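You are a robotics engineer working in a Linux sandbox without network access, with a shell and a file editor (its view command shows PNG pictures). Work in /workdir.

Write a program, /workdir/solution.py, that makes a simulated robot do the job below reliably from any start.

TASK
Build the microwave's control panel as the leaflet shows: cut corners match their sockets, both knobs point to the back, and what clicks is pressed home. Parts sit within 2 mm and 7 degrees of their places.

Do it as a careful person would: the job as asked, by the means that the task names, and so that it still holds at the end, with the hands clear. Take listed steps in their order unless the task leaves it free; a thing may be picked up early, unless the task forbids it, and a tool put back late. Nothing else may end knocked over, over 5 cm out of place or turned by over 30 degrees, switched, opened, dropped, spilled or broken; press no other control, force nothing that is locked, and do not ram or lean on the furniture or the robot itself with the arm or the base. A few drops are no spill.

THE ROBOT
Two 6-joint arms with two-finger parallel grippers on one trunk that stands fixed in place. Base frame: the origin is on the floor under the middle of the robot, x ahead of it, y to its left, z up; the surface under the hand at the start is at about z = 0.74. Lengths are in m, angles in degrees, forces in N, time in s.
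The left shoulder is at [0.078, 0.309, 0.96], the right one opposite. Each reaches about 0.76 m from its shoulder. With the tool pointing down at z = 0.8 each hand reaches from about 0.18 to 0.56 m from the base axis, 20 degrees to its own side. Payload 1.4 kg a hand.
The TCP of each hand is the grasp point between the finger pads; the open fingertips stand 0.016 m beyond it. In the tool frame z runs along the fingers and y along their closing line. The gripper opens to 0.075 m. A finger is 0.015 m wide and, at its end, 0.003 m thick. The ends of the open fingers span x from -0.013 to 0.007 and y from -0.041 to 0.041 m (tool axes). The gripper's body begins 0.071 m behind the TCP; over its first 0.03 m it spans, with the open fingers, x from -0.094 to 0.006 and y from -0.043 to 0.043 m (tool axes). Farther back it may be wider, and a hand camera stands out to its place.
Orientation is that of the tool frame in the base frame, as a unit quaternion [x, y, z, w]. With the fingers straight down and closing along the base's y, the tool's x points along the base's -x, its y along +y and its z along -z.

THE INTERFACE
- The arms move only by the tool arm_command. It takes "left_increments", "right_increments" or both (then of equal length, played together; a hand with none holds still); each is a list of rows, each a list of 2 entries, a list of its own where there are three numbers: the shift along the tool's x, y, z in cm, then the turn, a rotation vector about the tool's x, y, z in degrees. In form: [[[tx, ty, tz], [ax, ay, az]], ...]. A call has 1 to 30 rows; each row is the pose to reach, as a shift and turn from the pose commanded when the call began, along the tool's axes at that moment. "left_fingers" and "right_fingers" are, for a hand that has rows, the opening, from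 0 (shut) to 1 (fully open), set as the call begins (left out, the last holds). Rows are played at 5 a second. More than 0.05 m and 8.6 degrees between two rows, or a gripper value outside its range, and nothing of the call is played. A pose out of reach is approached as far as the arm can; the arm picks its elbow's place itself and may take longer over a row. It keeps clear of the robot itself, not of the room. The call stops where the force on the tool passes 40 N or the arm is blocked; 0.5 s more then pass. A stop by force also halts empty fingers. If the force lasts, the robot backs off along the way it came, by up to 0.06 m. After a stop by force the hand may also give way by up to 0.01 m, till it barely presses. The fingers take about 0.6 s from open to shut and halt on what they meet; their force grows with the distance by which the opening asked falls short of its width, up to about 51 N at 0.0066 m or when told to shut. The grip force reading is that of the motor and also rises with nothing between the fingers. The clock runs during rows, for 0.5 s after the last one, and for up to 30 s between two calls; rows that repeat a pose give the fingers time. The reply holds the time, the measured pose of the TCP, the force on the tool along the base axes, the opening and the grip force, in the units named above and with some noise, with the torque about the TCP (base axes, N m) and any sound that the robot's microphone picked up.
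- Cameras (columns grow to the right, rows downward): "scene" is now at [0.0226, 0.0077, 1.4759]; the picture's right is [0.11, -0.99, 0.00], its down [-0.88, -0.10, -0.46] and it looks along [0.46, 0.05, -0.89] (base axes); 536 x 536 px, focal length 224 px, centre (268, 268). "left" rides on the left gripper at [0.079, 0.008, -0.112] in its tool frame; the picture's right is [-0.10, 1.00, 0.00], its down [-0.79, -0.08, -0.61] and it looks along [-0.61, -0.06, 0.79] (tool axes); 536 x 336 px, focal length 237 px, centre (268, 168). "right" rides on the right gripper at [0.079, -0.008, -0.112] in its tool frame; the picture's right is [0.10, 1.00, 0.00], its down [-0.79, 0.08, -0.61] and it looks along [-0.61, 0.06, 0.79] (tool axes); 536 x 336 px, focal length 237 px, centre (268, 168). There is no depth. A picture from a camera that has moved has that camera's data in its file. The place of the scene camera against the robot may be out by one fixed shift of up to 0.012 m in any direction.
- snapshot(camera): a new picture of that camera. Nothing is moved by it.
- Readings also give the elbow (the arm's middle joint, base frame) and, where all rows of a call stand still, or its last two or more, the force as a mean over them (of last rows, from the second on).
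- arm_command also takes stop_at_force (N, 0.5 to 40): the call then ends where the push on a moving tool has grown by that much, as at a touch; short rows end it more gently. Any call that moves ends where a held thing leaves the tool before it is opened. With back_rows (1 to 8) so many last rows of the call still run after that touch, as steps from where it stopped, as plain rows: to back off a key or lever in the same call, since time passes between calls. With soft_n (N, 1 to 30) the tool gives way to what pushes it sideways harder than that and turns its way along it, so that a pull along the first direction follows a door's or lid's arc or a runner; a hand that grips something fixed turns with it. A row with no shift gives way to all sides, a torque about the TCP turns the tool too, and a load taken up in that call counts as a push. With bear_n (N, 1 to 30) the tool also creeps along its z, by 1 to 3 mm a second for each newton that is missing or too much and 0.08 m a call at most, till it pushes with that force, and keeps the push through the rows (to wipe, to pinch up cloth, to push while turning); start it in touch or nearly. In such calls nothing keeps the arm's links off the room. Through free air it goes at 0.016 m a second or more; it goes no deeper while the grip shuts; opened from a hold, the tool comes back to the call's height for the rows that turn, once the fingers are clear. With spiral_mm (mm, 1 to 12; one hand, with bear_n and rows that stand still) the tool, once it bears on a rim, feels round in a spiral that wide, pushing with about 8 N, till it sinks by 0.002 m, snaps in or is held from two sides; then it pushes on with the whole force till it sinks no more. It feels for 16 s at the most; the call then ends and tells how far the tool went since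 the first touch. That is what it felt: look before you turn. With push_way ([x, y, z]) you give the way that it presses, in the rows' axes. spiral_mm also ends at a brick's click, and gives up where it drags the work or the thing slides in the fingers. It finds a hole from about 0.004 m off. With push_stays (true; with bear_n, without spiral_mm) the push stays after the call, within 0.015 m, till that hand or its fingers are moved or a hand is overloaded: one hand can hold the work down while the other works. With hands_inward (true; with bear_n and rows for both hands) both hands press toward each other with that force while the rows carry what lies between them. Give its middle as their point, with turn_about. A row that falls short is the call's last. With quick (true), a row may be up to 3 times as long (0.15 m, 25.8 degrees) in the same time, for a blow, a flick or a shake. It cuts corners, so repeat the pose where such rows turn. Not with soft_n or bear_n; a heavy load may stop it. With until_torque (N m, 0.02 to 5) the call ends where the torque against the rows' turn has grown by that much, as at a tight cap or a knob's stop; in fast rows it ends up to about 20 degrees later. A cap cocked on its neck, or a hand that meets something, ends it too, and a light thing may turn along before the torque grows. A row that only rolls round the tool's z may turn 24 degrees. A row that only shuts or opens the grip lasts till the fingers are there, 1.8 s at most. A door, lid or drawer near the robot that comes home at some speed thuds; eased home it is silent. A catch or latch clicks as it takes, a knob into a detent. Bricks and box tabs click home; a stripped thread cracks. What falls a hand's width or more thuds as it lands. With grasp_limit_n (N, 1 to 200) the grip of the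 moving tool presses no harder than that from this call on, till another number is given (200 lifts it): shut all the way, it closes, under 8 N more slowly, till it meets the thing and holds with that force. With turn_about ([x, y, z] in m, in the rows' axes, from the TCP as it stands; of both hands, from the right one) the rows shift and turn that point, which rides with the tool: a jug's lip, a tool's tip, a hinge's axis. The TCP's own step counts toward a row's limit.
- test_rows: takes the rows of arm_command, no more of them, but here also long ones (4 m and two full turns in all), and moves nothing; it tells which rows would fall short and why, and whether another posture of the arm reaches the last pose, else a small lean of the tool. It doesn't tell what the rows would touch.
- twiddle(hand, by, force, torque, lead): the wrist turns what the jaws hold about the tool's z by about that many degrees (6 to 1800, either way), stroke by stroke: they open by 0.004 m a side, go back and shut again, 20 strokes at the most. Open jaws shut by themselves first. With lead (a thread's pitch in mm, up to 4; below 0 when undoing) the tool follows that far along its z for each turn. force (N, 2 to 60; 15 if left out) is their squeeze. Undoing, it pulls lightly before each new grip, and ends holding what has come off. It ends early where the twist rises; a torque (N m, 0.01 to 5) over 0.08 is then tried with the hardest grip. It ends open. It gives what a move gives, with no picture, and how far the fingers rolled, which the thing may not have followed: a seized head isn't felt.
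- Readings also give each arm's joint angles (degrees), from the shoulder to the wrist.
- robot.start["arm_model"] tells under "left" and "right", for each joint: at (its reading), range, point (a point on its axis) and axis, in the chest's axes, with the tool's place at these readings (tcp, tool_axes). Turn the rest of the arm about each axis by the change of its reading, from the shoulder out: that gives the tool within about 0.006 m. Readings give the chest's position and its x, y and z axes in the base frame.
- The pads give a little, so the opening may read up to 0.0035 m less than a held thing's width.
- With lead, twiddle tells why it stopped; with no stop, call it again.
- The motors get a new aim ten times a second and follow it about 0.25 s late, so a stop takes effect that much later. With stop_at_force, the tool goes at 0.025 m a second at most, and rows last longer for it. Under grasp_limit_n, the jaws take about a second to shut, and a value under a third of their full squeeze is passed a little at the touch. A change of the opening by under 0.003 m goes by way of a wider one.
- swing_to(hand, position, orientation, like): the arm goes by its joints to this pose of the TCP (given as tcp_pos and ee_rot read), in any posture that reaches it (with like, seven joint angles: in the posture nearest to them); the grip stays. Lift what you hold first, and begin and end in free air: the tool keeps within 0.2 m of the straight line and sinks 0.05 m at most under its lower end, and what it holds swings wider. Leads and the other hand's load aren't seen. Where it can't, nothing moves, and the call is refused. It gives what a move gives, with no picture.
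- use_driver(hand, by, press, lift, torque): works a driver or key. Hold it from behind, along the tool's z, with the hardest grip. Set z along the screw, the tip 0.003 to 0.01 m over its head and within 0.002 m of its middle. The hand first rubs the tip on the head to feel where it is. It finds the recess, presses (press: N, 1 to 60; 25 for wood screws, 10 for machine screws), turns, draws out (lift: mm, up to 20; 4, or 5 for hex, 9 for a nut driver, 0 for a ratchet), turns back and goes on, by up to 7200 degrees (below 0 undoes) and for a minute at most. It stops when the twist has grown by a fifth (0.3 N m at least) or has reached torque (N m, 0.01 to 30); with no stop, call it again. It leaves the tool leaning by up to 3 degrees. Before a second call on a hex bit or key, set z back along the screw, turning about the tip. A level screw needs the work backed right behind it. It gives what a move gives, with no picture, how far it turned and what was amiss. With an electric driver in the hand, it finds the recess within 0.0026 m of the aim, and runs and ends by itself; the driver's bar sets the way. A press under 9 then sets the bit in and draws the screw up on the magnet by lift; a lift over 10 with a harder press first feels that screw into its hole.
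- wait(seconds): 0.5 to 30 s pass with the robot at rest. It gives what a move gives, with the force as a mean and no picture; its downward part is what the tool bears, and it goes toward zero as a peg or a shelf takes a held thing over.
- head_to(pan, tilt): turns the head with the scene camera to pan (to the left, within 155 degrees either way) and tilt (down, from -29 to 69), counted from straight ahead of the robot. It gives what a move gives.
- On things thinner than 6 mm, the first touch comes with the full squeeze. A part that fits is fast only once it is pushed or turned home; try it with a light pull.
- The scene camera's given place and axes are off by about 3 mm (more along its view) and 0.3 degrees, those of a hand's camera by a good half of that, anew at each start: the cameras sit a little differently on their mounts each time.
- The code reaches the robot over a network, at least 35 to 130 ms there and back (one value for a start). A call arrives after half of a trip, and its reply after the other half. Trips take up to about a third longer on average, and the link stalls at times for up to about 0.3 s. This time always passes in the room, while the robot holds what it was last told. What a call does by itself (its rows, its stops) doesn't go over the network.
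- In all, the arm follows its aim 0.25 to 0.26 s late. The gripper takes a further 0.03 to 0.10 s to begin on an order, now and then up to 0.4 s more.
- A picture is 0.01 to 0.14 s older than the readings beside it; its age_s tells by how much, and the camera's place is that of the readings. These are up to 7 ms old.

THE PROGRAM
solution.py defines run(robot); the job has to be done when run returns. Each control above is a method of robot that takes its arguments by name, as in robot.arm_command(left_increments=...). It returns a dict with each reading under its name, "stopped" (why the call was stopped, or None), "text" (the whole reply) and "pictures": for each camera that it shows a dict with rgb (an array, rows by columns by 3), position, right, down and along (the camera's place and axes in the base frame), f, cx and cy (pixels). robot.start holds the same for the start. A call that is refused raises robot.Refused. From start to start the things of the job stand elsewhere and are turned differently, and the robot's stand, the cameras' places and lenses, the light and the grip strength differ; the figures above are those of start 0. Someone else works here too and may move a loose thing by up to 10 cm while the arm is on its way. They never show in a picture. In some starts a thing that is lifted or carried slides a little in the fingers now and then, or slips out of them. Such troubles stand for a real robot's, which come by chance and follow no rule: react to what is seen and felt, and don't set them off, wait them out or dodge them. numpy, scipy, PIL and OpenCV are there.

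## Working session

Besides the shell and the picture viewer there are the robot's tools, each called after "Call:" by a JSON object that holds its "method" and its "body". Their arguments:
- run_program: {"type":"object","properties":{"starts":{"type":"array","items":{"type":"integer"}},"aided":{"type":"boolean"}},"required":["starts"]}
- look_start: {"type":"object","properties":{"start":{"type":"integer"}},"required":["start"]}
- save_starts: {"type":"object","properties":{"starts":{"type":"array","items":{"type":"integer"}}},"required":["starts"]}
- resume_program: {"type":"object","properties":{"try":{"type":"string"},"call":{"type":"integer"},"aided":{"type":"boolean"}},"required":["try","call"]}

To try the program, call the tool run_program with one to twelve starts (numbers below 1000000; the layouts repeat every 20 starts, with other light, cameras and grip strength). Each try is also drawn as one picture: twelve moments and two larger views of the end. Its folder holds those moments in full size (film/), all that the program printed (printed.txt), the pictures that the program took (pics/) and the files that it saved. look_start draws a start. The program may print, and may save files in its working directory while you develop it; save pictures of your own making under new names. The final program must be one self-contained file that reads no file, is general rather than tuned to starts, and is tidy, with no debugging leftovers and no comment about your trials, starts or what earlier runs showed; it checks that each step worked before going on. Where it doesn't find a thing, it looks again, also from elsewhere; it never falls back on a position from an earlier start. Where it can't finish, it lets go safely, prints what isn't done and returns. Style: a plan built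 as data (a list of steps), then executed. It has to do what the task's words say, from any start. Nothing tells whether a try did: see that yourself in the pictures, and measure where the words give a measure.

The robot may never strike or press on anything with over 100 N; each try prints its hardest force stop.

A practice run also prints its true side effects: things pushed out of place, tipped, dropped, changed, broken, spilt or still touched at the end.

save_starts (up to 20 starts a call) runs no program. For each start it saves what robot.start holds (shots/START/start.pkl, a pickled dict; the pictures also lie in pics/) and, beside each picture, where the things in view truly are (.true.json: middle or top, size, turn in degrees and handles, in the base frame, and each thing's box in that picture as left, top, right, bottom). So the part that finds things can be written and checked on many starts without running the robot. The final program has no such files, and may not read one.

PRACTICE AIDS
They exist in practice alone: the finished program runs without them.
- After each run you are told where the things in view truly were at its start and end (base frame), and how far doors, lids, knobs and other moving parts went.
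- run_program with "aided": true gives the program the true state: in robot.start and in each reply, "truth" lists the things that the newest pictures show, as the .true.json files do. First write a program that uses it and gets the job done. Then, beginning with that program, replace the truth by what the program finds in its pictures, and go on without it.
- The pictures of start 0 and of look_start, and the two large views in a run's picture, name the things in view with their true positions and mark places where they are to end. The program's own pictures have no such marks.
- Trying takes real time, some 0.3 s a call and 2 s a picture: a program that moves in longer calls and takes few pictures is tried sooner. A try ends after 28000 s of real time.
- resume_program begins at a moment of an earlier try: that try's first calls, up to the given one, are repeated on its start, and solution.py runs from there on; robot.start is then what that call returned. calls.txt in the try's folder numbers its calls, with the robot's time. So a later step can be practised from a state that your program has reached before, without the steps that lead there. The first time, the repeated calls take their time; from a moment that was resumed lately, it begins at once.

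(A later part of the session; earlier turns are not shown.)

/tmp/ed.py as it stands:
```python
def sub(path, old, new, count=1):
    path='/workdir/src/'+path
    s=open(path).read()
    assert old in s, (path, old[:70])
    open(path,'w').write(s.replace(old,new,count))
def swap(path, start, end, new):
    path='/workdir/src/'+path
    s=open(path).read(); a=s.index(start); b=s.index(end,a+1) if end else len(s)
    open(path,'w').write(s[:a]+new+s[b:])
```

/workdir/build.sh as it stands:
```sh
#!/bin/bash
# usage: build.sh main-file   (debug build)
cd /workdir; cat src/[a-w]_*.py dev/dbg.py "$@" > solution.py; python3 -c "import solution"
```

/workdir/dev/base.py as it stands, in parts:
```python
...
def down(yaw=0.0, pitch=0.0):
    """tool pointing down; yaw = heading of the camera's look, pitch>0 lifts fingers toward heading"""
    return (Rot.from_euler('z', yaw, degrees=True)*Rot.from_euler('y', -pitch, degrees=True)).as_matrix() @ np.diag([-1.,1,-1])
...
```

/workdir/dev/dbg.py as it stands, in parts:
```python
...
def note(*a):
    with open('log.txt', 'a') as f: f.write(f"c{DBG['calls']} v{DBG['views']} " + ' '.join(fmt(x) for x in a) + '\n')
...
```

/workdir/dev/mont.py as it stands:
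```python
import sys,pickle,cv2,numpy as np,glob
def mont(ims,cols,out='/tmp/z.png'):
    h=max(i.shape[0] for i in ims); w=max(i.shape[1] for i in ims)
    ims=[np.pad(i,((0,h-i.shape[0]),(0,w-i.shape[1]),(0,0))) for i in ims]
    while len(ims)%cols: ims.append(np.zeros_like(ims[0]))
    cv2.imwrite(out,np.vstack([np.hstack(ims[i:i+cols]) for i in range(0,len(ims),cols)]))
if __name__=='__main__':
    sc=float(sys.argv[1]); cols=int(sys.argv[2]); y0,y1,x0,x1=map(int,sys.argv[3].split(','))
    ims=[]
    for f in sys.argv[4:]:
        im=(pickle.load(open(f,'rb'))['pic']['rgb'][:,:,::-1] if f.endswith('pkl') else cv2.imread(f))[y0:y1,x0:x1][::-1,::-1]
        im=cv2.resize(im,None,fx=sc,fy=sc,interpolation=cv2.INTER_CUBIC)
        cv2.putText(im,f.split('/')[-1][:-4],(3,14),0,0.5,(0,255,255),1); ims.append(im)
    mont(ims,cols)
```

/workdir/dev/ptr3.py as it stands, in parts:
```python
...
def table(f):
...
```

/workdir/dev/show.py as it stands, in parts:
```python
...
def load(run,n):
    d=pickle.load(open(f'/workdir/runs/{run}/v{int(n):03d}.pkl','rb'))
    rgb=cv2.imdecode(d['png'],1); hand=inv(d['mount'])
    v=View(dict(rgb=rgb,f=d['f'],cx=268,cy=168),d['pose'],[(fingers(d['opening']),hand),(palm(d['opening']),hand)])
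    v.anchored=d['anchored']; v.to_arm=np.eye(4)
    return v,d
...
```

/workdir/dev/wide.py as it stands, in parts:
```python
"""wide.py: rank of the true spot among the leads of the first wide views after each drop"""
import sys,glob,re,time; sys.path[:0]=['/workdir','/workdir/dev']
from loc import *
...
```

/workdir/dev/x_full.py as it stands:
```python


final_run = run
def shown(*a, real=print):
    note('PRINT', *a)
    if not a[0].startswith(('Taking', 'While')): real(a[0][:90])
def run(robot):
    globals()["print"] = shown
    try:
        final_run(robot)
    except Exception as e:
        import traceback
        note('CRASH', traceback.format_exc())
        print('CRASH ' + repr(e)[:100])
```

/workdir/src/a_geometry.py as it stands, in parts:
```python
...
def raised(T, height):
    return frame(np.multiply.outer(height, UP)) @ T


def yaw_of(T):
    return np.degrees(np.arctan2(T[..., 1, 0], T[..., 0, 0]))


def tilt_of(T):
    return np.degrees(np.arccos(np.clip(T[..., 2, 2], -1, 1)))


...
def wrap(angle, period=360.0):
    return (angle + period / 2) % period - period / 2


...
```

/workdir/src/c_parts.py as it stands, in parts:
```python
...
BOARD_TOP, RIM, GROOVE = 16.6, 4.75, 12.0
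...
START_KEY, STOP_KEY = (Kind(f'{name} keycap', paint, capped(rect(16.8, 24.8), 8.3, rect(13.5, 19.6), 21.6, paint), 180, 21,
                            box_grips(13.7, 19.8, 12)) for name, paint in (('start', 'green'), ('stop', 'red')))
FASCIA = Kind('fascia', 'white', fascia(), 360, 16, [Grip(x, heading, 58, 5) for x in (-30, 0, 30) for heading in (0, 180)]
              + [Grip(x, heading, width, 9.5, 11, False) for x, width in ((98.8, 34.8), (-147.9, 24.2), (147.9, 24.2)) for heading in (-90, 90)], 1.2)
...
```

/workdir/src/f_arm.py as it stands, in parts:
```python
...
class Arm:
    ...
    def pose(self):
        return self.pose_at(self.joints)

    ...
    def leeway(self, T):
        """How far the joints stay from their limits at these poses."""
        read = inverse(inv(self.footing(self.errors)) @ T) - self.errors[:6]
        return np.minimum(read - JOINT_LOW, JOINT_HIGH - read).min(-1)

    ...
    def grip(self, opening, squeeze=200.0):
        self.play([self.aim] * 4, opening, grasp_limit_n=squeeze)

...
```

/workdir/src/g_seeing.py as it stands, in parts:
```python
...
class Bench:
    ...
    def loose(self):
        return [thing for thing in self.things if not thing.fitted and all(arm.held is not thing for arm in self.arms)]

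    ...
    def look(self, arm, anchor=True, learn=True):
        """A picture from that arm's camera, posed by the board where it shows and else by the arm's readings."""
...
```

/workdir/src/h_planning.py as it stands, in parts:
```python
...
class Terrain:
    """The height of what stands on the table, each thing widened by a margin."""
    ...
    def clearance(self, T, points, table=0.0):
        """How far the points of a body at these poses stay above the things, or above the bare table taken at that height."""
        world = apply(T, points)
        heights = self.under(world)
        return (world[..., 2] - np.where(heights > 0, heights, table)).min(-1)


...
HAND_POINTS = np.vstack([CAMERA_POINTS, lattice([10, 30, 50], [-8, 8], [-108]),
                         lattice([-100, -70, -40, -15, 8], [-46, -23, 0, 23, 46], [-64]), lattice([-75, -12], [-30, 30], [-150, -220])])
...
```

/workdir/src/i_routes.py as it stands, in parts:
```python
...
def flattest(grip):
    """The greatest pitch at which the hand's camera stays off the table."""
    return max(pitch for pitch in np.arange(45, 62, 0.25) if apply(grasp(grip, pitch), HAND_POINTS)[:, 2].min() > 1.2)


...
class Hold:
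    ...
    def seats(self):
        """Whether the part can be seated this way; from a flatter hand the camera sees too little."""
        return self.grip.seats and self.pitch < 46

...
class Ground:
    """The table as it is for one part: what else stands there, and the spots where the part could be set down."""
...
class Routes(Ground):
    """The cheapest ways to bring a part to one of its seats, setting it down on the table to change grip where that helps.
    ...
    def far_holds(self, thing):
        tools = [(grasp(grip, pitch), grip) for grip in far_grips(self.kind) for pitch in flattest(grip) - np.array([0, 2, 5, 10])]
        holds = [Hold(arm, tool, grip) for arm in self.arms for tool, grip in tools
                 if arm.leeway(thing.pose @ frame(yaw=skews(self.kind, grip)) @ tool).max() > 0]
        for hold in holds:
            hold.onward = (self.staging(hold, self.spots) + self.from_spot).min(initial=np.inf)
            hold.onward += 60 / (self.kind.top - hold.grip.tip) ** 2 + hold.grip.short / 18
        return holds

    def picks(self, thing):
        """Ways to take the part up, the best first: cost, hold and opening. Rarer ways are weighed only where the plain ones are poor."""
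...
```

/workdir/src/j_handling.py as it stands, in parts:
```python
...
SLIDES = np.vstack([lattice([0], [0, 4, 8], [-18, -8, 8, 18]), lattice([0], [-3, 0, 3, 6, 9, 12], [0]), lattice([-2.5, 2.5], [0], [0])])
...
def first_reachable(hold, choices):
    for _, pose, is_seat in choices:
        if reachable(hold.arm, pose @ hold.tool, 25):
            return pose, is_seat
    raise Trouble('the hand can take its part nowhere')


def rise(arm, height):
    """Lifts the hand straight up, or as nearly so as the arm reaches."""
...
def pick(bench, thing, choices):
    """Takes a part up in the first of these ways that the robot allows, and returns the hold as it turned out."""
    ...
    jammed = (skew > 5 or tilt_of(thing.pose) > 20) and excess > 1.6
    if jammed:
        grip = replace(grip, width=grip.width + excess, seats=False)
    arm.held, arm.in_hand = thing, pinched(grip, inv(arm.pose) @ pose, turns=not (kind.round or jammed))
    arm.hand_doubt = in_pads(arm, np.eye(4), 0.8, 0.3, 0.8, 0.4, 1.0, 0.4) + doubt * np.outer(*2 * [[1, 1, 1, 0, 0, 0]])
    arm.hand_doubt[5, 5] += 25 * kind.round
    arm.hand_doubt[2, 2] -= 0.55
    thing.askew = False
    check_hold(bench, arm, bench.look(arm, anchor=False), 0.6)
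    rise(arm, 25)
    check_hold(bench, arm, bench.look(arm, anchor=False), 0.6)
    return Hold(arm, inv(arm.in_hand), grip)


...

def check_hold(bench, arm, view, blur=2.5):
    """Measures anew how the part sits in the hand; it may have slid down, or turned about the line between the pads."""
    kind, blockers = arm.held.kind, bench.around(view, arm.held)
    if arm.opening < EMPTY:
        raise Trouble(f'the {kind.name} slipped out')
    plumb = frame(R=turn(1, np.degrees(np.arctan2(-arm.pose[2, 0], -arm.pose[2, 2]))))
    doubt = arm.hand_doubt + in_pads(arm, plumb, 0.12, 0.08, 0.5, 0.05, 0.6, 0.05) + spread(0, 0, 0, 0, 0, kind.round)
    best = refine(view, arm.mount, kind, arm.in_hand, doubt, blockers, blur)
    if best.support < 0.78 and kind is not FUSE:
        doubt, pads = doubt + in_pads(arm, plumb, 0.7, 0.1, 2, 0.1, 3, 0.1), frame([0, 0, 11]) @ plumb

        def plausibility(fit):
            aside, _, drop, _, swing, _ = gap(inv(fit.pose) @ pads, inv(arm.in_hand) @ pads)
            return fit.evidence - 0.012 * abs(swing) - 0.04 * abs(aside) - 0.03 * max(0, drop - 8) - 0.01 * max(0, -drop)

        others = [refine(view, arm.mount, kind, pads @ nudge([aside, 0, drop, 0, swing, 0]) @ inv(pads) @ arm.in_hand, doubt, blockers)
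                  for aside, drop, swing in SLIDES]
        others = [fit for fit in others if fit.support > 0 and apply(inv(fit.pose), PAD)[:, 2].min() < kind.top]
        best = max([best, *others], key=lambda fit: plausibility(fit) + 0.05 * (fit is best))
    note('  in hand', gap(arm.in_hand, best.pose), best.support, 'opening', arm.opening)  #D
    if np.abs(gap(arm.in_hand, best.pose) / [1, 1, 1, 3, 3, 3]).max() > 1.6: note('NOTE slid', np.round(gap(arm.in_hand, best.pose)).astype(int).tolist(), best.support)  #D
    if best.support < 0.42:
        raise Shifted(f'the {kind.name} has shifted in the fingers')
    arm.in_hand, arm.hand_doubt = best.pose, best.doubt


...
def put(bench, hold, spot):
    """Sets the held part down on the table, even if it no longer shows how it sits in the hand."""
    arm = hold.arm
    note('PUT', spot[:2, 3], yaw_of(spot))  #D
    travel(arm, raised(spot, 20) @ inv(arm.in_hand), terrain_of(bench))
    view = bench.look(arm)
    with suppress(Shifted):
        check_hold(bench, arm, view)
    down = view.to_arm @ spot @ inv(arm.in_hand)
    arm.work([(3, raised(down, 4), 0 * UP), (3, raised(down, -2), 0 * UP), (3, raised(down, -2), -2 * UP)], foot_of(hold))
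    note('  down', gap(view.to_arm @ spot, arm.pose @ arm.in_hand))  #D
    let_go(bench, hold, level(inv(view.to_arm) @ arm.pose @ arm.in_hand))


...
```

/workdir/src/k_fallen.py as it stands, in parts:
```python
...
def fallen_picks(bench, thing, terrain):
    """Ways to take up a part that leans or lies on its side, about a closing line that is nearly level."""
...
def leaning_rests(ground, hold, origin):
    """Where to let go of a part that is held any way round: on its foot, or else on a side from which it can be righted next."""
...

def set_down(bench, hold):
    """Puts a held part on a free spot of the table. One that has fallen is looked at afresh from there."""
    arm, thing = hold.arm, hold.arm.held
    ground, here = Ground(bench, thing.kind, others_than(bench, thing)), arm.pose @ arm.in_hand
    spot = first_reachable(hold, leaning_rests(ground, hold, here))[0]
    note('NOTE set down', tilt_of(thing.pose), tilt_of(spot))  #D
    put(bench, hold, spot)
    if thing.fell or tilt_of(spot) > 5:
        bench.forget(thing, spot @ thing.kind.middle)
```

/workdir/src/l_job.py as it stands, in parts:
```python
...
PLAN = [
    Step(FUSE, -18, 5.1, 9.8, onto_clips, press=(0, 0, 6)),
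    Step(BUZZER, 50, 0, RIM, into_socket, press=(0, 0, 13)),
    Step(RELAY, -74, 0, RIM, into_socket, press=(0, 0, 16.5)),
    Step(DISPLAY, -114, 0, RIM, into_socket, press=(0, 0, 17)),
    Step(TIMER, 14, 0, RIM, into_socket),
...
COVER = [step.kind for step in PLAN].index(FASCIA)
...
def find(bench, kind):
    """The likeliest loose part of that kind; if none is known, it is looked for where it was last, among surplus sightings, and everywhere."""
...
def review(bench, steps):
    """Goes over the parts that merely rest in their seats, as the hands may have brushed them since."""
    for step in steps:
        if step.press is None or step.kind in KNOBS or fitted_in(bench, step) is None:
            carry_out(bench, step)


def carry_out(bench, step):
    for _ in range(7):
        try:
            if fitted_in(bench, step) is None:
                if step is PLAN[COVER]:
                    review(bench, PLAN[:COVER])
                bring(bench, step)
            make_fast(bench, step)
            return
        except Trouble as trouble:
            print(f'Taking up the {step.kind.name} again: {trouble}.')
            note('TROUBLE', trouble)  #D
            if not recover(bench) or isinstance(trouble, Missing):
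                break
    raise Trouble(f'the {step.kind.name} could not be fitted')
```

```bash
cd /workdir && python3 dev/show.py 047_start140 1.5 wide 284 286 287 287r 288 288r; grep -A14 "PICK stop keycap \[686" runs/040_start100/log.txt | cut -c1-200; cat > dev/g0.py <<'E'
from fart import *
run='040_start100'; ck=sorted(f for f in os.listdir(f'/workdir/runs/{run}') if f.startswith('ck'))[10][:-3]
b=load(run,ck); t=next(t for t in b.loose() if t.kind is STOP_KEY); step=PLAN[10]
for others in (others_than(b,t),placed(o for o in b.things if o.fitted)):
    r=Routes(b,t.kind,others,step.seats(b.board)); w=r.picks(t)
    for c,h,o in w[:5]:
        T=t.pose@h.tool
        print('c%.1f on%.1f %s d%.1f s%.0f k%.0f p%.1f l%.0f q%d body%.0f head%.0f w%.0f'%(c,0,h.arm.side,t.kind.top-h.grip.tip,h.grip.short,h.skew,h.pitch,h.arm.leeway(T),h.grip.squeeze,r.table.clearance(T,HAND_POINTS,-2),wrap(yaw_of(T)-180),h.grip.width))
    print()
E
cd dev; python3 g0.py
```

```text
c570 v150 PICK stop keycap [686.84 -3.07] 71.79 left cost 5.32 width 13.70 opening 36.70 short 0.00 tip 14 pitch 52.00 heading -28.16
c574 v151   inspect [691.57 -4.84 0.86] 73.62 0.71 [[keycap [683.00 11.00 751.00] [740.00 762.00] 75.00 0]]
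c574 v151   settle [-6.09 2.77 28.15]
c575 v151   settle [1.12 -0.05 0.47]
c577 v152   track [0.60 1.90 0.75 -0.37 0.16 -0.56] 0.62 z 1.61 tool [-12.81 0.10 -5.81 -0.53 0.32 -0.39]
c577 v152   settle [2.74 -1.24 13.63]
c578 v152   settle [1.22 -1.57 5.26]
c579 v152   settle [-0.36 -1.11 1.17]
c581 v153   track [0.17 0.49 0.10 -0.04 0.16 0.34] 0.67 z 1.70 tool [-1.39 -1.29 0.09 0.20 0.32 0.60]
c582 v153   gripped 12.60 51.00
c584 v154   in hand [0.15 0.19 0.68 -0.01 0.06 -0.10] 0.61 opening 12.60
c587 v155   in hand [-0.17 -0.66 0.24 0.03 0.15 -0.03] 0.74 opening 12.60
c588 v155 PUT [450.00 0.00] 0.00
c591 v155 anchor left 21 0 0.77 767 [-0.56 1.66 -1.34 -0.47 -0.33 -0.13]
c591 v156   in hand [-0.06 -0.27 0.18 -0.59 -0.05 -0.09] 0.72 opening 12.60
c10.5 on0.0 left d9.0 s0 k32 p56.2 l4 q12 body6 head-50 w14
c10.8 on0.0 left d9.0 s0 k32 p56.2 l4 q12 body6 head-50 w14
c10.9 on0.0 left d7.0 s0 k32 p56.8 l6 q12 body7 head-50 w14
c11.2 on0.0 left d7.0 s0 k32 p56.8 l6 q12 body7 head-50 w14
c11.3 on0.0 left d9.0 s0 k32 p56.2 l4 q12 body6 head-50 w14

c7.9 on0.0 right d9.0 s0 k20 p56.2 l6 q12 body9 head52 w20
c8.2 on0.0 right d9.0 s0 k32 p53.0 l9 q200 body19 head40 w20
c8.2 on0.0 right d9.0 s0 k20 p56.2 l6 q12 body9 head52 w20
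c8.3 on0.0 right d7.0 s0 k20 p56.8 l7 q12 body10 head52 w20
c8.4 on0.0 right d9.0 s0 k20 p58.2 l11 q12 body3 head52 w20
```

View /tmp/z.png

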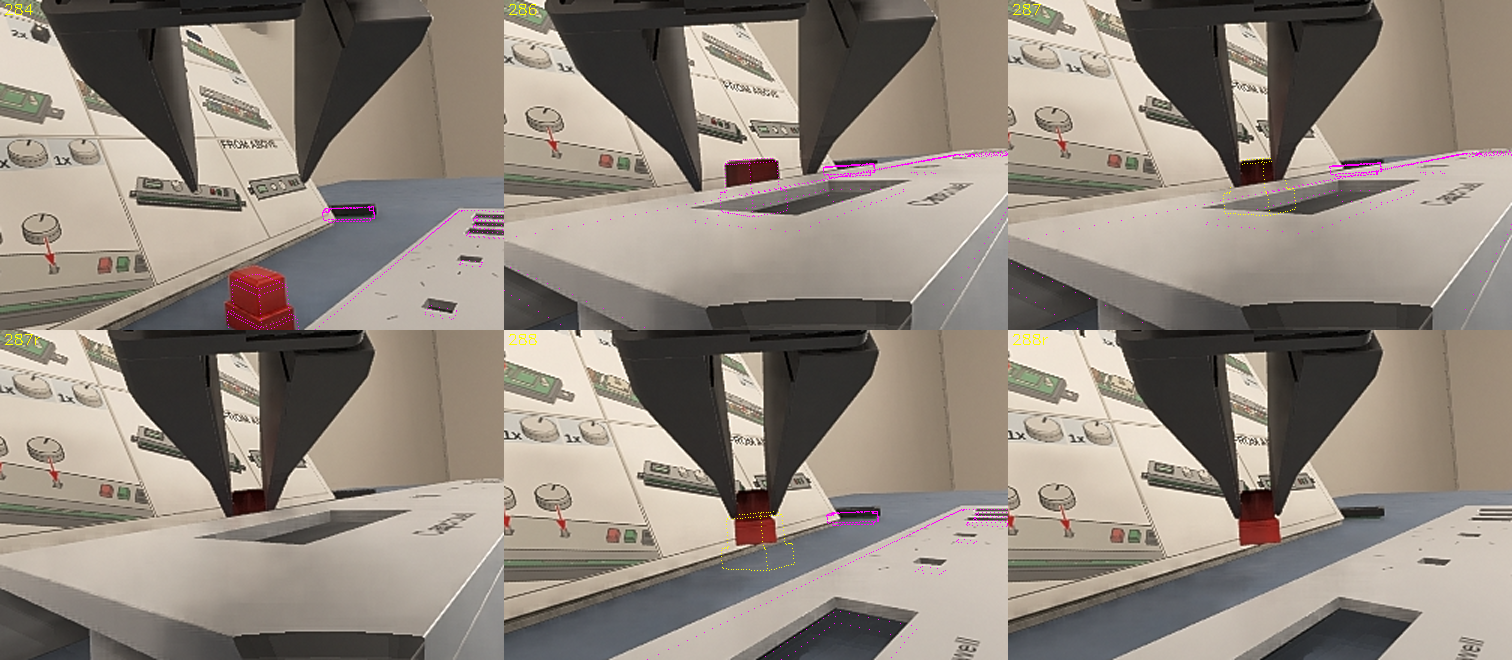

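```bash
cd /workdir && python3 - <<'E'
import sys; sys.path.insert(0,'/workdir/dev')
from ed import *
sub('i_routes.py',"flattest(grip) - np.array([0, 2, 5, 10])]","flattest(grip) - np.arange(0, 11, 1.75)]")
sub('j_handling.py',"""    check_hold(bench, arm, bench.look(arm, anchor=False), 0.6)
    rise(arm, 25)
""","""    with suppress(Shifted):
        check_hold(bench, arm, bench.look(arm, anchor=False), 0.6, slides=())
    rise(arm, 25)
""")
sub('j_handling.py',"def check_hold(bench, arm, view, blur=2.5):","def check_hold(bench, arm, view, blur=2.5, slides=SLIDES):")
sub('j_handling.py',"for aside, drop, swing in SLIDES]","for aside, drop, swing in slides]")
swap('k_fallen.py','def set_down(bench, hold):',"    note('NOTE set down'",'''def set_down(bench, hold):
    """Puts a held part on a free spot of the table, or else straight down. One that has fallen is looked at afresh from there."""
    arm, thing = hold.arm, hold.arm.held
    ground, here = Ground(bench, thing.kind, others_than(bench, thing)), arm.pose @ arm.in_hand
    below = raised(here, -ground.sockets.clearance(here, thing.kind.shape.points))
    spot = first_reachable(hold, leaning_rests(ground, hold, here) + [(np.inf, below, False)])[0]
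''')
sub('k_fallen.py',"    if thing.fell or tilt_of(spot) > 5:","    if thing.fell or tilt_of(spot) > 5 or spot is below:")
sub('l_job.py','''def carry_out(bench, step):
''','''def uncover(bench):
    """Lifts the fascia off the board if it has fallen onto it, so that what lies under it can be checked."""
    fascia = find(bench, FASCIA)
    if fascia.askew and fascia.pose[2, 3] > BOARD_TOP / 2:
        set_down(bench, pick(bench, fascia, fallen_picks(bench, fascia, Terrain(bench.board, others_than(bench, fascia), 0.5))))


def carry_out(bench, step):
''')
sub('l_job.py','''                    review(bench, PLAN[:COVER])
''','''                    uncover(bench)
                    review(bench, PLAN[:COVER])
''')
E
cat dev/ed.py; grep -n -A12 "^def set_down" src/k_fallen.py; ./build.sh dev/x_full.py; cd dev; time python3 g0.py
```

```text
def sub(path, old, new, count=1):
    path='/workdir/src/'+path
    s=open(path).read()
    assert old in s, (path, old[:70])
    open(path,'w').write(s.replace(old,new,count))
def swap(path, start, end, new):
    path='/workdir/src/'+path
    s=open(path).read(); a=s.index(start); b=s.index(end,a+1) if end else len(s)
    open(path,'w').write(s[:a]+new+s[b:])
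228:def set_down(bench, hold):
229-    """Puts a held part on a free spot of the table, or else straight down. One that has fallen is looked at afresh from there."""
230-    arm, thing = hold.arm, hold.arm.held
231-    ground, here = Ground(bench, thing.kind, others_than(bench, thing)), arm.pose @ arm.in_hand
232-    below = raised(here, -ground.sockets.clearance(here, thing.kind.shape.points))
233-    spot = first_reachable(hold, leaning_rests(ground, hold, here) + [(np.inf, below, False)])[0]
234-    note('NOTE set down', tilt_of(thing.pose), tilt_of(spot))  #D
235-    put(bench, hold, spot)
236-    if thing.fell or tilt_of(spot) > 5 or spot is below:
237-        bench.forget(thing, spot @ thing.kind.middle)
238-
239-
c5.6 on0.0 left d9.0 s0 k10 p51.3 l5 q12 body5 head-28 w14
c5.9 on0.0 left d9.0 s0 k10 p51.3 l5 q12 body5 head-28 w14
c5.9 on0.0 left d7.0 s0 k10 p51.7 l7 q12 body5 head-28 w14
c6.2 on0.0 left d7.0 s0 k10 p51.7 l7 q12 body5 head-28 w14
c6.4 on0.0 left d9.0 s0 k10 p51.3 l5 q12 body5 head-28 w14

c5.6 on0.0 left d9.0 s0 k10 p51.3 l5 q12 body5 head-28 w14
c5.9 on0.0 left d9.0 s0 k10 p51.3 l5 q12 body5 head-28 w14
c5.9 on0.0 left d7.0 s0 k10 p51.7 l7 q12 body5 head-28 w14
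c6.2 on0.0 left d7.0 s0 k10 p51.7 l7 q12 body5 head-28 w14
c6.4 on0.0 left d9.0 s0 k10 p51.3 l5 q12 body5 head-28 w14

real	0m2.943s
user	0m3.098s
sys	0m0.048s
```

Call:
{"method": "run_program", "body": {"starts": [155,156,157,158,199,160,161,163,165,167,169,173]}}

```text
start 155: the program ran to its end; ended at 1456 s after 1132 calls; force stops 2, the hardest at 40 N; side effects: none; picture: runs/048_start155/film.png
truly, at the start (base frame, m): power selector middle [0.723, 0.305, 0.758], turned 105.0 degrees; clockwork timer middle [0.573, 0.189, 0.758], turned 69.0 degrees; start keycap middle [0.588, -0.396, 0.751], turned 122.0 degrees; door plunger middle [0.412, -0.044, 0.756], turned -69.0 degrees; display module middle [0.435, 0.114, 0.749], turned -65.0 degrees; relay middle [0.48, 0.0, 0.748], turned 72.0 degrees; buzzer middle [0.385, 0.146, 0.747], turned -166.0 degrees; line fuse middle [0.446, 0.266, 0.755], turned -56.0 degrees; microswitch middle [0.467, -0.186, 0.748], turned 177.0 degrees; microswitch middle [0.603, -0.204, 0.748], turned -143.0 degrees; fascia middle [0.709, -0.046, 0.748], turned -102.0 degrees; display bezel middle [0.471, -0.055, 0.746], turned 84.0 degrees; small knob middle [0.602, -0.325, 0.749], turned -85.0 degrees; large knob middle [0.501, -0.317, 0.749], turned -26.0 degrees; grooved block middle [0.446, 0.266, 0.747], turned -56.0 degrees
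truly, at the end (base frame, m): power selector middle [0.555, -0.026, 0.774], turned -91.0 degrees; clockwork timer middle [0.555, -0.084, 0.774], turned -90.0 degrees; stop keycap middle [0.555, -0.144, 0.777], turned -90.0 degrees; start keycap middle [0.555, -0.168, 0.777], turned -90.0 degrees; door plunger middle [0.555, -0.196, 0.772], turned -89.0 degrees; display module middle [0.555, 0.044, 0.765], turned -89.0 degrees; fascia middle [0.555, -0.07, 0.772], turned -90.0 degrees; display bezel middle [0.555, 0.044, 0.783], turned 90.0 degrees; small knob middle [0.555, -0.026, 0.79], turned -92.0 degrees; large knob middle [0.555, -0.084, 0.79], turned -91.0 degrees; grooved block middle [0.446, 0.266, 0.747], turned -56.0 degrees
The panel is built.

start 156: the program ran to its end; ended at 1133 s after 883 calls; force stops 0; side effects: none; picture: runs/048_start156/film.png
truly, at the start (base frame, m): power selector middle [0.41, -0.072, 0.758], turned -161.0 degrees; clockwork timer middle [0.617, 0.231, 0.758], turned 46.0 degrees; stop keycap middle [0.267, -0.358, 0.751], turned 10.0 degrees; start keycap middle [0.628, -0.348, 0.751], turned -94.0 degrees; door plunger middle [0.564, -0.348, 0.756], turned 87.0 degrees; display module middle [0.524, 0.18, 0.749], turned -176.0 degrees; relay middle [0.418, -0.207, 0.748], turned -87.0 degrees; buzzer middle [0.338, 0.061, 0.747], turned 93.0 degrees; line fuse middle [0.326, 0.11, 0.755], turned -66.0 degrees; microswitch middle [0.578, 0.02, 0.748], turned 179.0 degrees; microswitch middle [0.707, -0.315, 0.748], turned 135.0 degrees; fascia middle [0.675, -0.111, 0.748], turned 92.0 degrees; display bezel middle [0.608, -0.535, 0.746], turned 44.0 degrees; small knob middle [0.382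, -0.156, 0.749], turned 23.0 degrees; large knob middle [0.512, -0.42, 0.749], turned -148.0 degrees; grooved block middle [0.326, 0.11, 0.747], turned -66.0 degrees
truly, at the end (base frame, m): power selector middle [0.505, -0.026, 0.774], turned -90.0 degrees; clockwork timer middle [0.505, -0.084, 0.774], turned -90.0 degrees; stop keycap middle [0.505, -0.144, 0.777], turned 90.0 degrees; start keycap middle [0.505, -0.168, 0.777], turned -90.0 degrees; door plunger middle [0.505, -0.196, 0.772], turned -90.0 degrees; buzzer middle [0.505, -0.12, 0.763], turned 178.0 degrees; line fuse middle [0.505, -0.052, 0.765], turned -90.0 degrees; microswitch middle [0.505, -0.168, 0.764], turned -90.0 degrees; fascia middle [0.505, -0.07, 0.772], turned -90.0 degrees; display bezel middle [0.505, 0.044, 0.783], turned 91.0 degrees; small knob middle [0.505, -0.026, 0.79], turned -91.0 degrees; large knob middle [0.505, -0.084, 0.79], turned -90.0 degrees
The panel is built.

start 157: the program ran to its end; ended at 1019 s after 818 calls; force stops 0; side effects: none; picture: runs/048_start157/film.png
truly, at the start (base frame, m): power selector middle [0.375, 0.084, 0.758], turned -132.0 degrees; clockwork timer middle [0.368, 0.013, 0.758], turned -47.0 degrees; stop keycap middle [0.425, -0.274, 0.751], turned -88.0 degrees; start keycap middle [0.597, -0.304, 0.751], turned -47.0 degrees; door plunger middle [0.579, -0.423, 0.756], turned 39.0 degrees; relay middle [0.389, 0.413, 0.748], turned 60.0 degrees; buzzer middle [0.596, 0.428, 0.747], turned -13.0 degrees; line fuse middle [0.522, 0.32, 0.755], turned -51.0 degrees; microswitch middle [0.739, -0.157, 0.748], turned -158.0 degrees; fascia middle [0.597, -0.101, 0.748], turned -87.0 degrees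; display bezel middle [0.374, -0.119, 0.746], turned 67.0 degrees; small knob middle [0.556, -0.365, 0.749], turned -8.0 degrees; large knob middle [0.446, -0.043, 0.749], turned 166.0 degrees; grooved block middle [0.522, 0.32, 0.747], turned -51.0 degrees
truly, at the end (base frame, m): power selector middle [0.505, 0.024, 0.774], turned -90.0 degrees; clockwork timer middle [0.505, -0.034, 0.774], turned -90.0 degrees; stop keycap middle [0.505, -0.094, 0.777], turned -90.0 degrees; start keycap middle [0.505, -0.118, 0.777], turned 89.0 degrees; door plunger middle [0.505, -0.146, 0.772], turned 90.0 degrees; display module middle [0.505, 0.094, 0.765], turned -89.0 degrees; fascia middle [0.505, -0.02, 0.772], turned -90.0 degrees; display bezel middle [0.505, 0.094, 0.783], turned 89.0 degrees; small knob middle [0.505, 0.024, 0.79], turned -91.0 degrees; large knob middle [0.505, -0.034, 0.79], turned -90.0 degrees
The panel is built.

start 158: the program ran to its end; ended at 1139 s after 904 calls; force stops 0; side effects: none; picture: runs/048_start158/film.png
truly, at the start (base frame, m): power selector middle [0.48, 0.47, 0.758], turned 130.0 degrees; clockwork timer middle [0.563, 0.352, 0.758], turned 108.0 degrees; stop keycap middle [0.484, -0.167, 0.751], turned 156.0 degrees; start keycap middle [0.382, -0.138, 0.751], turned -7.0 degrees; door plunger middle [0.363, -0.027, 0.756], turned -145.0 degrees; display module middle [0.391, 0.097, 0.749], turned 86.0 degrees; relay middle [0.33, 0.275, 0.748], turned 82.0 degrees; buzzer middle [0.416, 0.17, 0.747], turned 18.0 degrees; line fuse middle [0.42, 0.381, 0.755], turned -50.0 degrees; microswitch middle [0.671, 0.029, 0.748], turned 11.0 degrees; microswitch middle [0.321,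 -0.283, 0.748], turned 159.0 degrees; fascia middle [0.611, 0.071, 0.748], turned -88.0 degrees; display bezel middle [0.412, -0.21, 0.746], turned 169.0 degrees; small knob middle [0.432, -0.135, 0.749], turned -5.0 degrees; large knob middle [0.573, -0.19, 0.749], turned -156.0 degrees; grooved block middle [0.42, 0.381, 0.747], turned -50.0 degrees
truly, at the end (base frame, m): clockwork timer middle [0.505, 0.066, 0.774], turned -90.0 degrees; stop keycap middle [0.505, 0.006, 0.777], turned -90.0 degrees; start keycap middle [0.505, -0.018, 0.777], turned 90.0 degrees; door plunger middle [0.505, -0.046, 0.772], turned -90.0 degrees; fascia middle [0.505, 0.08, 0.772], turned -90.0 degrees; display bezel middle [0.505, 0.194, 0.783], turned 90.0 degrees; small knob middle [0.505, 0.124, 0.79], turned -89.0 degrees; large knob middle [0.505, 0.066, 0.79], turned -90.0 degrees; grooved block middle [0.42, 0.381, 0.747], turned -50.0 degrees
The panel is built.

start 199: the program ran to its end; ended at 1177 s after 932 calls; force stops 0; side effects: none; picture: runs/048_start199/film.png
truly, at the start (base frame, m): power selector middle [0.546, 0.329, 0.758], turned -46.0 degrees; clockwork timer middle [0.414, 0.081, 0.758], turned -140.0 degrees; stop keycap middle [0.409, -0.344, 0.751], turned -97.0 degrees; start keycap middle [0.503, -0.305, 0.751], turned 81.0 degrees; door plunger middle [0.744, -0.329, 0.756], turned -62.0 degrees; display module middle [0.764, 0.272, 0.749], turned 111.0 degrees; relay middle [0.525, 0.426, 0.748], turned 30.0 degrees; buzzer middle [0.397, 0.375, 0.747], turned 124.0 degrees; line fuse middle [0.4, 0.226, 0.755], turned -120.0 degrees; microswitch middle [0.449, -0.137, 0.748], turned 173.0 degrees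; microswitch middle [0.634, -0.373, 0.748], turned -159.0 degrees; fascia middle [0.645, -0.062, 0.748], turned -94.0 degrees; display bezel middle [0.417, -0.195, 0.746], turned -46.0 degrees; small knob middle [0.394, -0.477, 0.749], turned 103.0 degrees; large knob middle [0.464, -0.028, 0.749], turned 154.0 degrees; grooved block middle [0.4, 0.226, 0.747], turned -120.0 degrees
truly, at the end (base frame, m): clockwork timer middle [0.555, -0.034, 0.774], turned -90.0 degrees; stop keycap middle [0.555, -0.094, 0.777], turned -90.0 degrees; start keycap middle [0.555, -0.118, 0.777], turned 90.0 degrees; door plunger middle [0.555, -0.146, 0.772], turned 90.0 degrees; fascia middle [0.555, -0.02, 0.772], turned -90.0 degrees; display bezel middle [0.555, 0.094, 0.783], turned -90.0 degrees; small knob middle [0.555, 0.024, 0.79], turned -90.0 degrees; large knob middle [0.555, -0.034, 0.79], turned -91.0 degrees; grooved block middle [0.4, 0.226, 0.747], turned -120.0 degrees
The panel is built.

start 160: the program ran to its end; ended at 993 s after 806 calls; force stops 0; side effects: none; picture: runs/048_start160/film.png
truly, at the start (base frame, m): power selector middle [0.571, 0.163, 0.758], turned -176.0 degrees; clockwork timer middle [0.347, 0.347, 0.758], turned -66.0 degrees; stop keycap middle [0.683, 0.011, 0.751], turned 75.0 degrees; start keycap middle [0.553, -0.163, 0.751], turned 163.0 degrees; door plunger middle [0.375, -0.255, 0.756], turned -137.0 degrees; display module middle [0.496, 0.216, 0.749], turned -107.0 degrees; relay middle [0.37, 0.099, 0.748], turned -9.0 degrees; buzzer middle [0.342, 0.18, 0.747], turned -49.0 degrees; line fuse middle [0.502, 0.342, 0.755], turned -62.0 degrees; microswitch middle [0.49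, -0.234, 0.748], turned 51.0 degrees; microswitch middle [0.383, -0.164, 0.748], turned -18.0 degrees; fascia middle [0.618, -0.048, 0.748], turned -90.0 degrees; display bezel middle [0.754, -0.238, 0.746], turned -159.0 degrees; small knob middle [0.278, -0.018, 0.749], turned -98.0 degrees; large knob middle [0.547, -0.353, 0.749], turned -42.0 degrees
truly, at the end (base frame, m): clockwork timer middle [0.505, -0.034, 0.774], turned -90.0 degrees; start keycap middle [0.505, -0.118, 0.777], turned -90.0 degrees; door plunger middle [0.505, -0.146, 0.772], turned -90.0 degrees; fascia middle [0.505, -0.02, 0.772], turned -90.0 degrees; display bezel middle [0.505, 0.094, 0.783], turned -90.0 degrees; small knob middle [0.505, 0.024, 0.79], turned -90.0 degrees; large knob middle [0.505, -0.034, 0.79], turned -90.0 degrees; grooved block middle [0.502, 0.342, 0.747], turned -62.0 degrees
The panel is built.

start 161: the program ran to its end; ended at 1296 s after 988 calls; force stops 0; side effects: none; picture: runs/048_start161/film.png
truly, at the start (base frame, m): power selector middle [0.739, 0.31, 0.758], turned -87.0 degrees; clockwork timer middle [0.361, 0.357, 0.758], turned -127.0 degrees; stop keycap middle [0.637, -0.177, 0.751], turned 109.0 degrees; start keycap middle [0.636, -0.116, 0.751], turned 101.0 degrees; door plunger middle [0.468, -0.323, 0.756], turned -58.0 degrees; display module middle [0.609, 0.07, 0.749], turned 29.0 degrees; relay middle [0.634, 0.254, 0.748], turned -80.0 degrees; buzzer middle [0.476, 0.297, 0.747], turned -93.0 degrees; line fuse middle [0.437, 0.363, 0.755], turned -99.0 degrees; microswitch middle [0.434, 0.234, 0.748], turned 2.0 degrees; microswitch middle [0.324, -0.117, 0.748], turned 61.0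 degrees; fascia middle [0.303, 0.139, 0.748], turned -96.0 degrees; display bezel middle [0.371, -0.334, 0.746], turned -47.0 degrees; small knob middle [0.419, -0.084, 0.749], turned 23.0 degrees; large knob middle [0.548, -0.3, 0.749], turned 56.0 degrees; grooved block middle [0.437, 0.363, 0.747], turned -99.0 degrees
truly, at the end (base frame, m): power selector middle [0.505, 0.124, 0.774], turned -90.0 degrees; clockwork timer middle [0.505, 0.066, 0.774], turned -90.0 degrees; stop keycap middle [0.505, 0.006, 0.777], turned -90.0 degrees; start keycap middle [0.505, -0.018, 0.777], turned 90.0 degrees; door plunger middle [0.505, -0.046, 0.772], turned 90.0 degrees; display module middle [0.505, 0.194, 0.765], turned -89.0 degrees; fascia middle [0.505, 0.08, 0.772], turned -90.0 degrees; display bezel middle [0.505, 0.194, 0.783], turned -90.0 degrees; small knob middle [0.505, 0.124, 0.79], turned -90.0 degrees; large knob middle [0.505, 0.066, 0.79], turned -91.0 degrees; grooved block middle [0.437, 0.364, 0.747], turned -99.0 degrees
The panel is built.

start 163: the program ran to its end; ended at 1079 s after 815 calls; force stops 0; side effects: none; picture: runs/048_start163/film.png
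truly, at the start (base frame, m): power selector middle [0.325, 0.011, 0.758], turned -114.0 degrees; clockwork timer middle [0.407, 0.306, 0.758], turned -129.0 degrees; stop keycap middle [0.633, -0.349, 0.751], turned 137.0 degrees; start keycap middle [0.368, -0.239, 0.751], turned -176.0 degrees; door plunger middle [0.391, -0.536, 0.756], turned -100.0 degrees; display module middle [0.424, -0.003, 0.749], turned -70.0 degrees; relay middle [0.587, 0.196, 0.748], turned 83.0 degrees; buzzer middle [0.678, 0.064, 0.747], turned 174.0 degrees; line fuse middle [0.475, 0.155, 0.755], turned -83.0 degrees; microswitch middle [0.574, -0.373, 0.748], turned -161.0 degrees; microswitch middle [0.515, -0.482, 0.748], turned -34.0 degrees; fascia middle [0.607, -0.038, 0.748], turned -87.0 degrees; display bezel middle [0.451, -0.499, 0.746], turned -91.0 degrees; small knob middle [0.585, -0.438, 0.749], turned 148.0 degrees; large knob middle [0.57, -0.314, 0.749], turned -56.0 degrees; grooved block middle [0.475, 0.155, 0.747], turned -83.0 degrees
truly, at the end (base frame, m): power selector middle [0.505, -0.026, 0.774], turned -90.0 degrees; clockwork timer middle [0.505, -0.084, 0.774], turned -90.0 degrees; stop keycap middle [0.505, -0.144, 0.777], turned -91.0 degrees; start keycap middle [0.505, -0.168, 0.777], turned -90.0 degrees; door plunger middle [0.505, -0.196, 0.772], turned 90.0 degrees; microswitch middle [0.505, -0.168, 0.764], turned -91.0 degrees; microswitch middle [0.505, -0.144, 0.764], turned 90.0 degrees; fascia middle [0.505, -0.07, 0.772], turned -90.0 degrees; display bezel middle [0.505, 0.044, 0.783], turned -89.0 degrees; small knob middle [0.505, -0.026, 0.79], turned -91.0 degrees; large knob middle [0.505, -0.084, 0.79], turned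 -90.0 degrees
The panel is built.

start 165: the program ran to its end; ended at 1107 s after 881 calls; force stops 0; side effects: none; picture: runs/048_start165/film.png
truly, at the start (base frame, m): power selector middle [0.48, 0.428, 0.758], turned -166.0 degrees; clockwork timer middle [0.592, 0.364, 0.758], turned 51.0 degrees; stop keycap middle [0.699, -0.183, 0.751], turned -22.0 degrees; start keycap middle [0.42, -0.146, 0.751], turned 23.0 degrees; door plunger middle [0.546, -0.408, 0.756], turned 108.0 degrees; display module middle [0.463, 0.137, 0.749], turned -173.0 degrees; relay middle [0.28, 0.28, 0.748], turned -125.0 degrees; buzzer middle [0.482, 0.226, 0.747], turned 80.0 degrees; line fuse middle [0.523, 0.317, 0.755], turned -114.0 degrees; microswitch middle [0.381, 0.217, 0.748], turned 62.0 degrees; microswitch middle [0.414, -0.091, 0.748], turned 59.0 degrees; fascia middle [0.67, 0.12, 0.748], turned 101.0 degrees; display bezel middle [0.444, 0.012, 0.746], turned 150.0 degrees; small knob middle [0.474, -0.152, 0.749], turned 52.0 degrees; large knob middle [0.571, -0.275, 0.749], turned 84.0 degrees; grooved block middle [0.523, 0.317, 0.747], turned -114.0 degrees
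truly, at the end (base frame, m): stop keycap middle [0.555, -0.044, 0.777], turned 90.0 degrees; start keycap middle [0.555, -0.068, 0.777], turned 90.0 degrees; door plunger middle [0.555, -0.096, 0.772], turned -90.0 degrees; fascia middle [0.555, 0.03, 0.772], turned -90.0 degrees; display bezel middle [0.555, 0.144, 0.783], turned -91.0 degrees; small knob middle [0.555, 0.074, 0.79], turned -91.0 degrees; large knob middle [0.555, 0.016, 0.79], turned -90.0 degrees; grooved block middle [0.522, 0.317, 0.747], turned -114.0 degrees
The panel is built.

start 167: the program ran to its end; ended at 978 s after 823 calls; force stops 0; side effects: none; picture: runs/048_start167/film.png
truly, at the start (base frame, m): power selector middle [0.411, 0.013, 0.758], turned 33.0 degrees; clockwork timer middle [0.547, 0.222, 0.758], turned -45.0 degrees; stop keycap middle [0.395, -0.086, 0.751], turned -157.0 degrees; start keycap middle [0.433, -0.267, 0.751], turned -130.0 degrees; display module middle [0.563, 0.406, 0.749], turned -96.0 degrees; relay middle [0.62, 0.369, 0.748], turned -107.0 degrees; buzzer middle [0.631, 0.247, 0.747], turned -157.0 degrees; line fuse middle [0.552, 0.292, 0.755], turned -105.0 degrees; microswitch middle [0.424, -0.384, 0.748], turned -156.0 degrees; microswitch middle [0.311, -0.07, 0.748], turned 83.0 degrees; fascia middle [0.635, -0.014, 0.748], turned -89.0 degrees; display bezel middle [0.597, -0.393, 0.746], turned 40.0 degrees; small knob middle [0.422, -0.544, 0.749], turned -165.0 degrees; large knob middle [0.498, -0.292, 0.749], turned 16.0 degrees; grooved block middle [0.552, 0.292, 0.747], turned -105.0 degrees
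truly, at the end (base frame, m): power selector middle [0.505, 0.024, 0.774], turned -90.0 degrees; clockwork timer middle [0.505, -0.034, 0.774], turned -90.0 degrees; stop keycap middle [0.505, -0.094, 0.777], turned -90.0 degrees; start keycap middle [0.505, -0.118, 0.777], turned -90.0 degrees; door plunger middle [0.505, -0.146, 0.772], turned 90.0 degrees; display module middle [0.505, 0.094, 0.765], turned -90.0 degrees; relay middle [0.505, 0.054, 0.765], turned -89.0 degrees; buzzer middle [0.505, -0.07, 0.763], turned 165.0 degrees; line fuse middle [0.505, -0.002, 0.765], turned -90.0 degrees; microswitch middle [0.505, -0.094, 0.764], turned -91.0 degrees; microswitch middle [0.505, -0.118, 0.764], turned 91.0 degrees; fascia middle [0.505, -0.02, 0.772], turned -90.0 degrees; display bezel middle [0.505, 0.094, 0.783], turned 90.0 degrees; small knob middle [0.505, 0.024, 0.79], turned -91.0 degrees; large knob middle [0.505, -0.034, 0.79], turned -90.0 degrees
Not done: a click is missing after fitting the buzzer.

start 169: the program ran to its end; ended at 1066 s after 856 calls; force stops 0; side effects: none; picture: runs/048_start169/film.png
truly, at the start (base frame, m): power selector middle [0.488, 0.436, 0.758], turned 77.0 degrees; clockwork timer middle [0.581, 0.277, 0.758], turned 0.0 degrees; stop keycap middle [0.391, -0.269, 0.751], turned -37.0 degrees; start keycap middle [0.435, 0.085, 0.751], turned -52.0 degrees; door plunger middle [0.496, -0.31, 0.756], turned -51.0 degrees; display module middle [0.279, 0.244, 0.749], turned -93.0 degrees; relay middle [0.347, 0.353, 0.748], turned -176.0 degrees; buzzer middle [0.575, 0.066, 0.747], turned -25.0 degrees; line fuse middle [0.405, 0.161, 0.755], turned -65.0 degrees;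 microswitch middle [0.704, -0.247, 0.748], turned 179.0 degrees; fascia middle [0.654, -0.048, 0.748], turned 86.0 degrees; display bezel middle [0.38, -0.113, 0.746], turned 112.0 degrees; small knob middle [0.65, -0.264, 0.749], turned -155.0 degrees; large knob middle [0.783, -0.246, 0.749], turned -65.0 degrees; grooved block middle [0.405, 0.161, 0.747], turned -65.0 degrees
truly, at the end (base frame, m): power selector middle [0.505, 0.024, 0.774], turned -90.0 degrees; clockwork timer middle [0.505, -0.034, 0.774], turned -90.0 degrees; stop keycap middle [0.505, -0.094, 0.777], turned 90.0 degrees; door plunger middle [0.505, -0.146, 0.772], turned 90.0 degrees; display module middle [0.505, 0.094, 0.765], turned -89.0 degrees; fascia middle [0.505, -0.02, 0.772], turned -90.0 degrees; display bezel middle [0.505, 0.094, 0.783], turned 91.0 degrees; small knob middle [0.505, 0.024, 0.79], turned -91.0 degrees; large knob middle [0.505, -0.034, 0.79], turned -91.0 degrees
The panel is built.

start 173: the program ran to its end; ended at 1081 s after 863 calls; force stops 0; side effects: none; picture: runs/048_start173/film.png
truly, at the start (base frame, m): power selector middle [0.384, 0.114, 0.758], turned 130.0 degrees; clockwork timer middle [0.385, 0.225, 0.758], turned -128.0 degrees; stop keycap middle [0.28, -0.016, 0.751], turned 110.0 degrees; start keycap middle [0.558, -0.123, 0.751], turned -144.0 degrees; door plunger middle [0.552, -0.222, 0.756], turned 9.0 degrees; display module middle [0.541, 0.385, 0.749], turned -133.0 degrees; relay middle [0.492, 0.499, 0.748], turned -80.0 degrees; buzzer middle [0.223, 0.34, 0.747], turned 138.0 degrees; microswitch middle [0.43, -0.278, 0.748], turned 10.0 degrees; microswitch middle [0.276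, -0.228, 0.748], turned 146.0 degrees; fascia middle [0.599, 0.072, 0.748], turned -94.0 degrees; display bezel middle [0.496, -0.399, 0.746], turned -93.0 degrees; small knob middle [0.475, -0.3, 0.749], turned -150.0 degrees; large knob middle [0.565, -0.343, 0.749], turned 85.0 degrees
truly, at the end (base frame, m): stop keycap middle [0.505, 0.006, 0.777], turned 90.0 degrees; start keycap middle [0.505, -0.018, 0.777], turned -89.0 degrees; door plunger middle [0.505, -0.046, 0.772], turned 90.0 degrees; fascia middle [0.505, 0.08, 0.772], turned -90.0 degrees; display bezel middle [0.505, 0.194, 0.783], turned -90.0 degrees; small knob middle [0.505, 0.124, 0.79], turned -89.0 degrees; large knob middle [0.505, 0.066, 0.79], turned -90.0 degrees; grooved block middle [0.533, 0.315, 0.747], turned -70.0 degrees
The panel is built.
```

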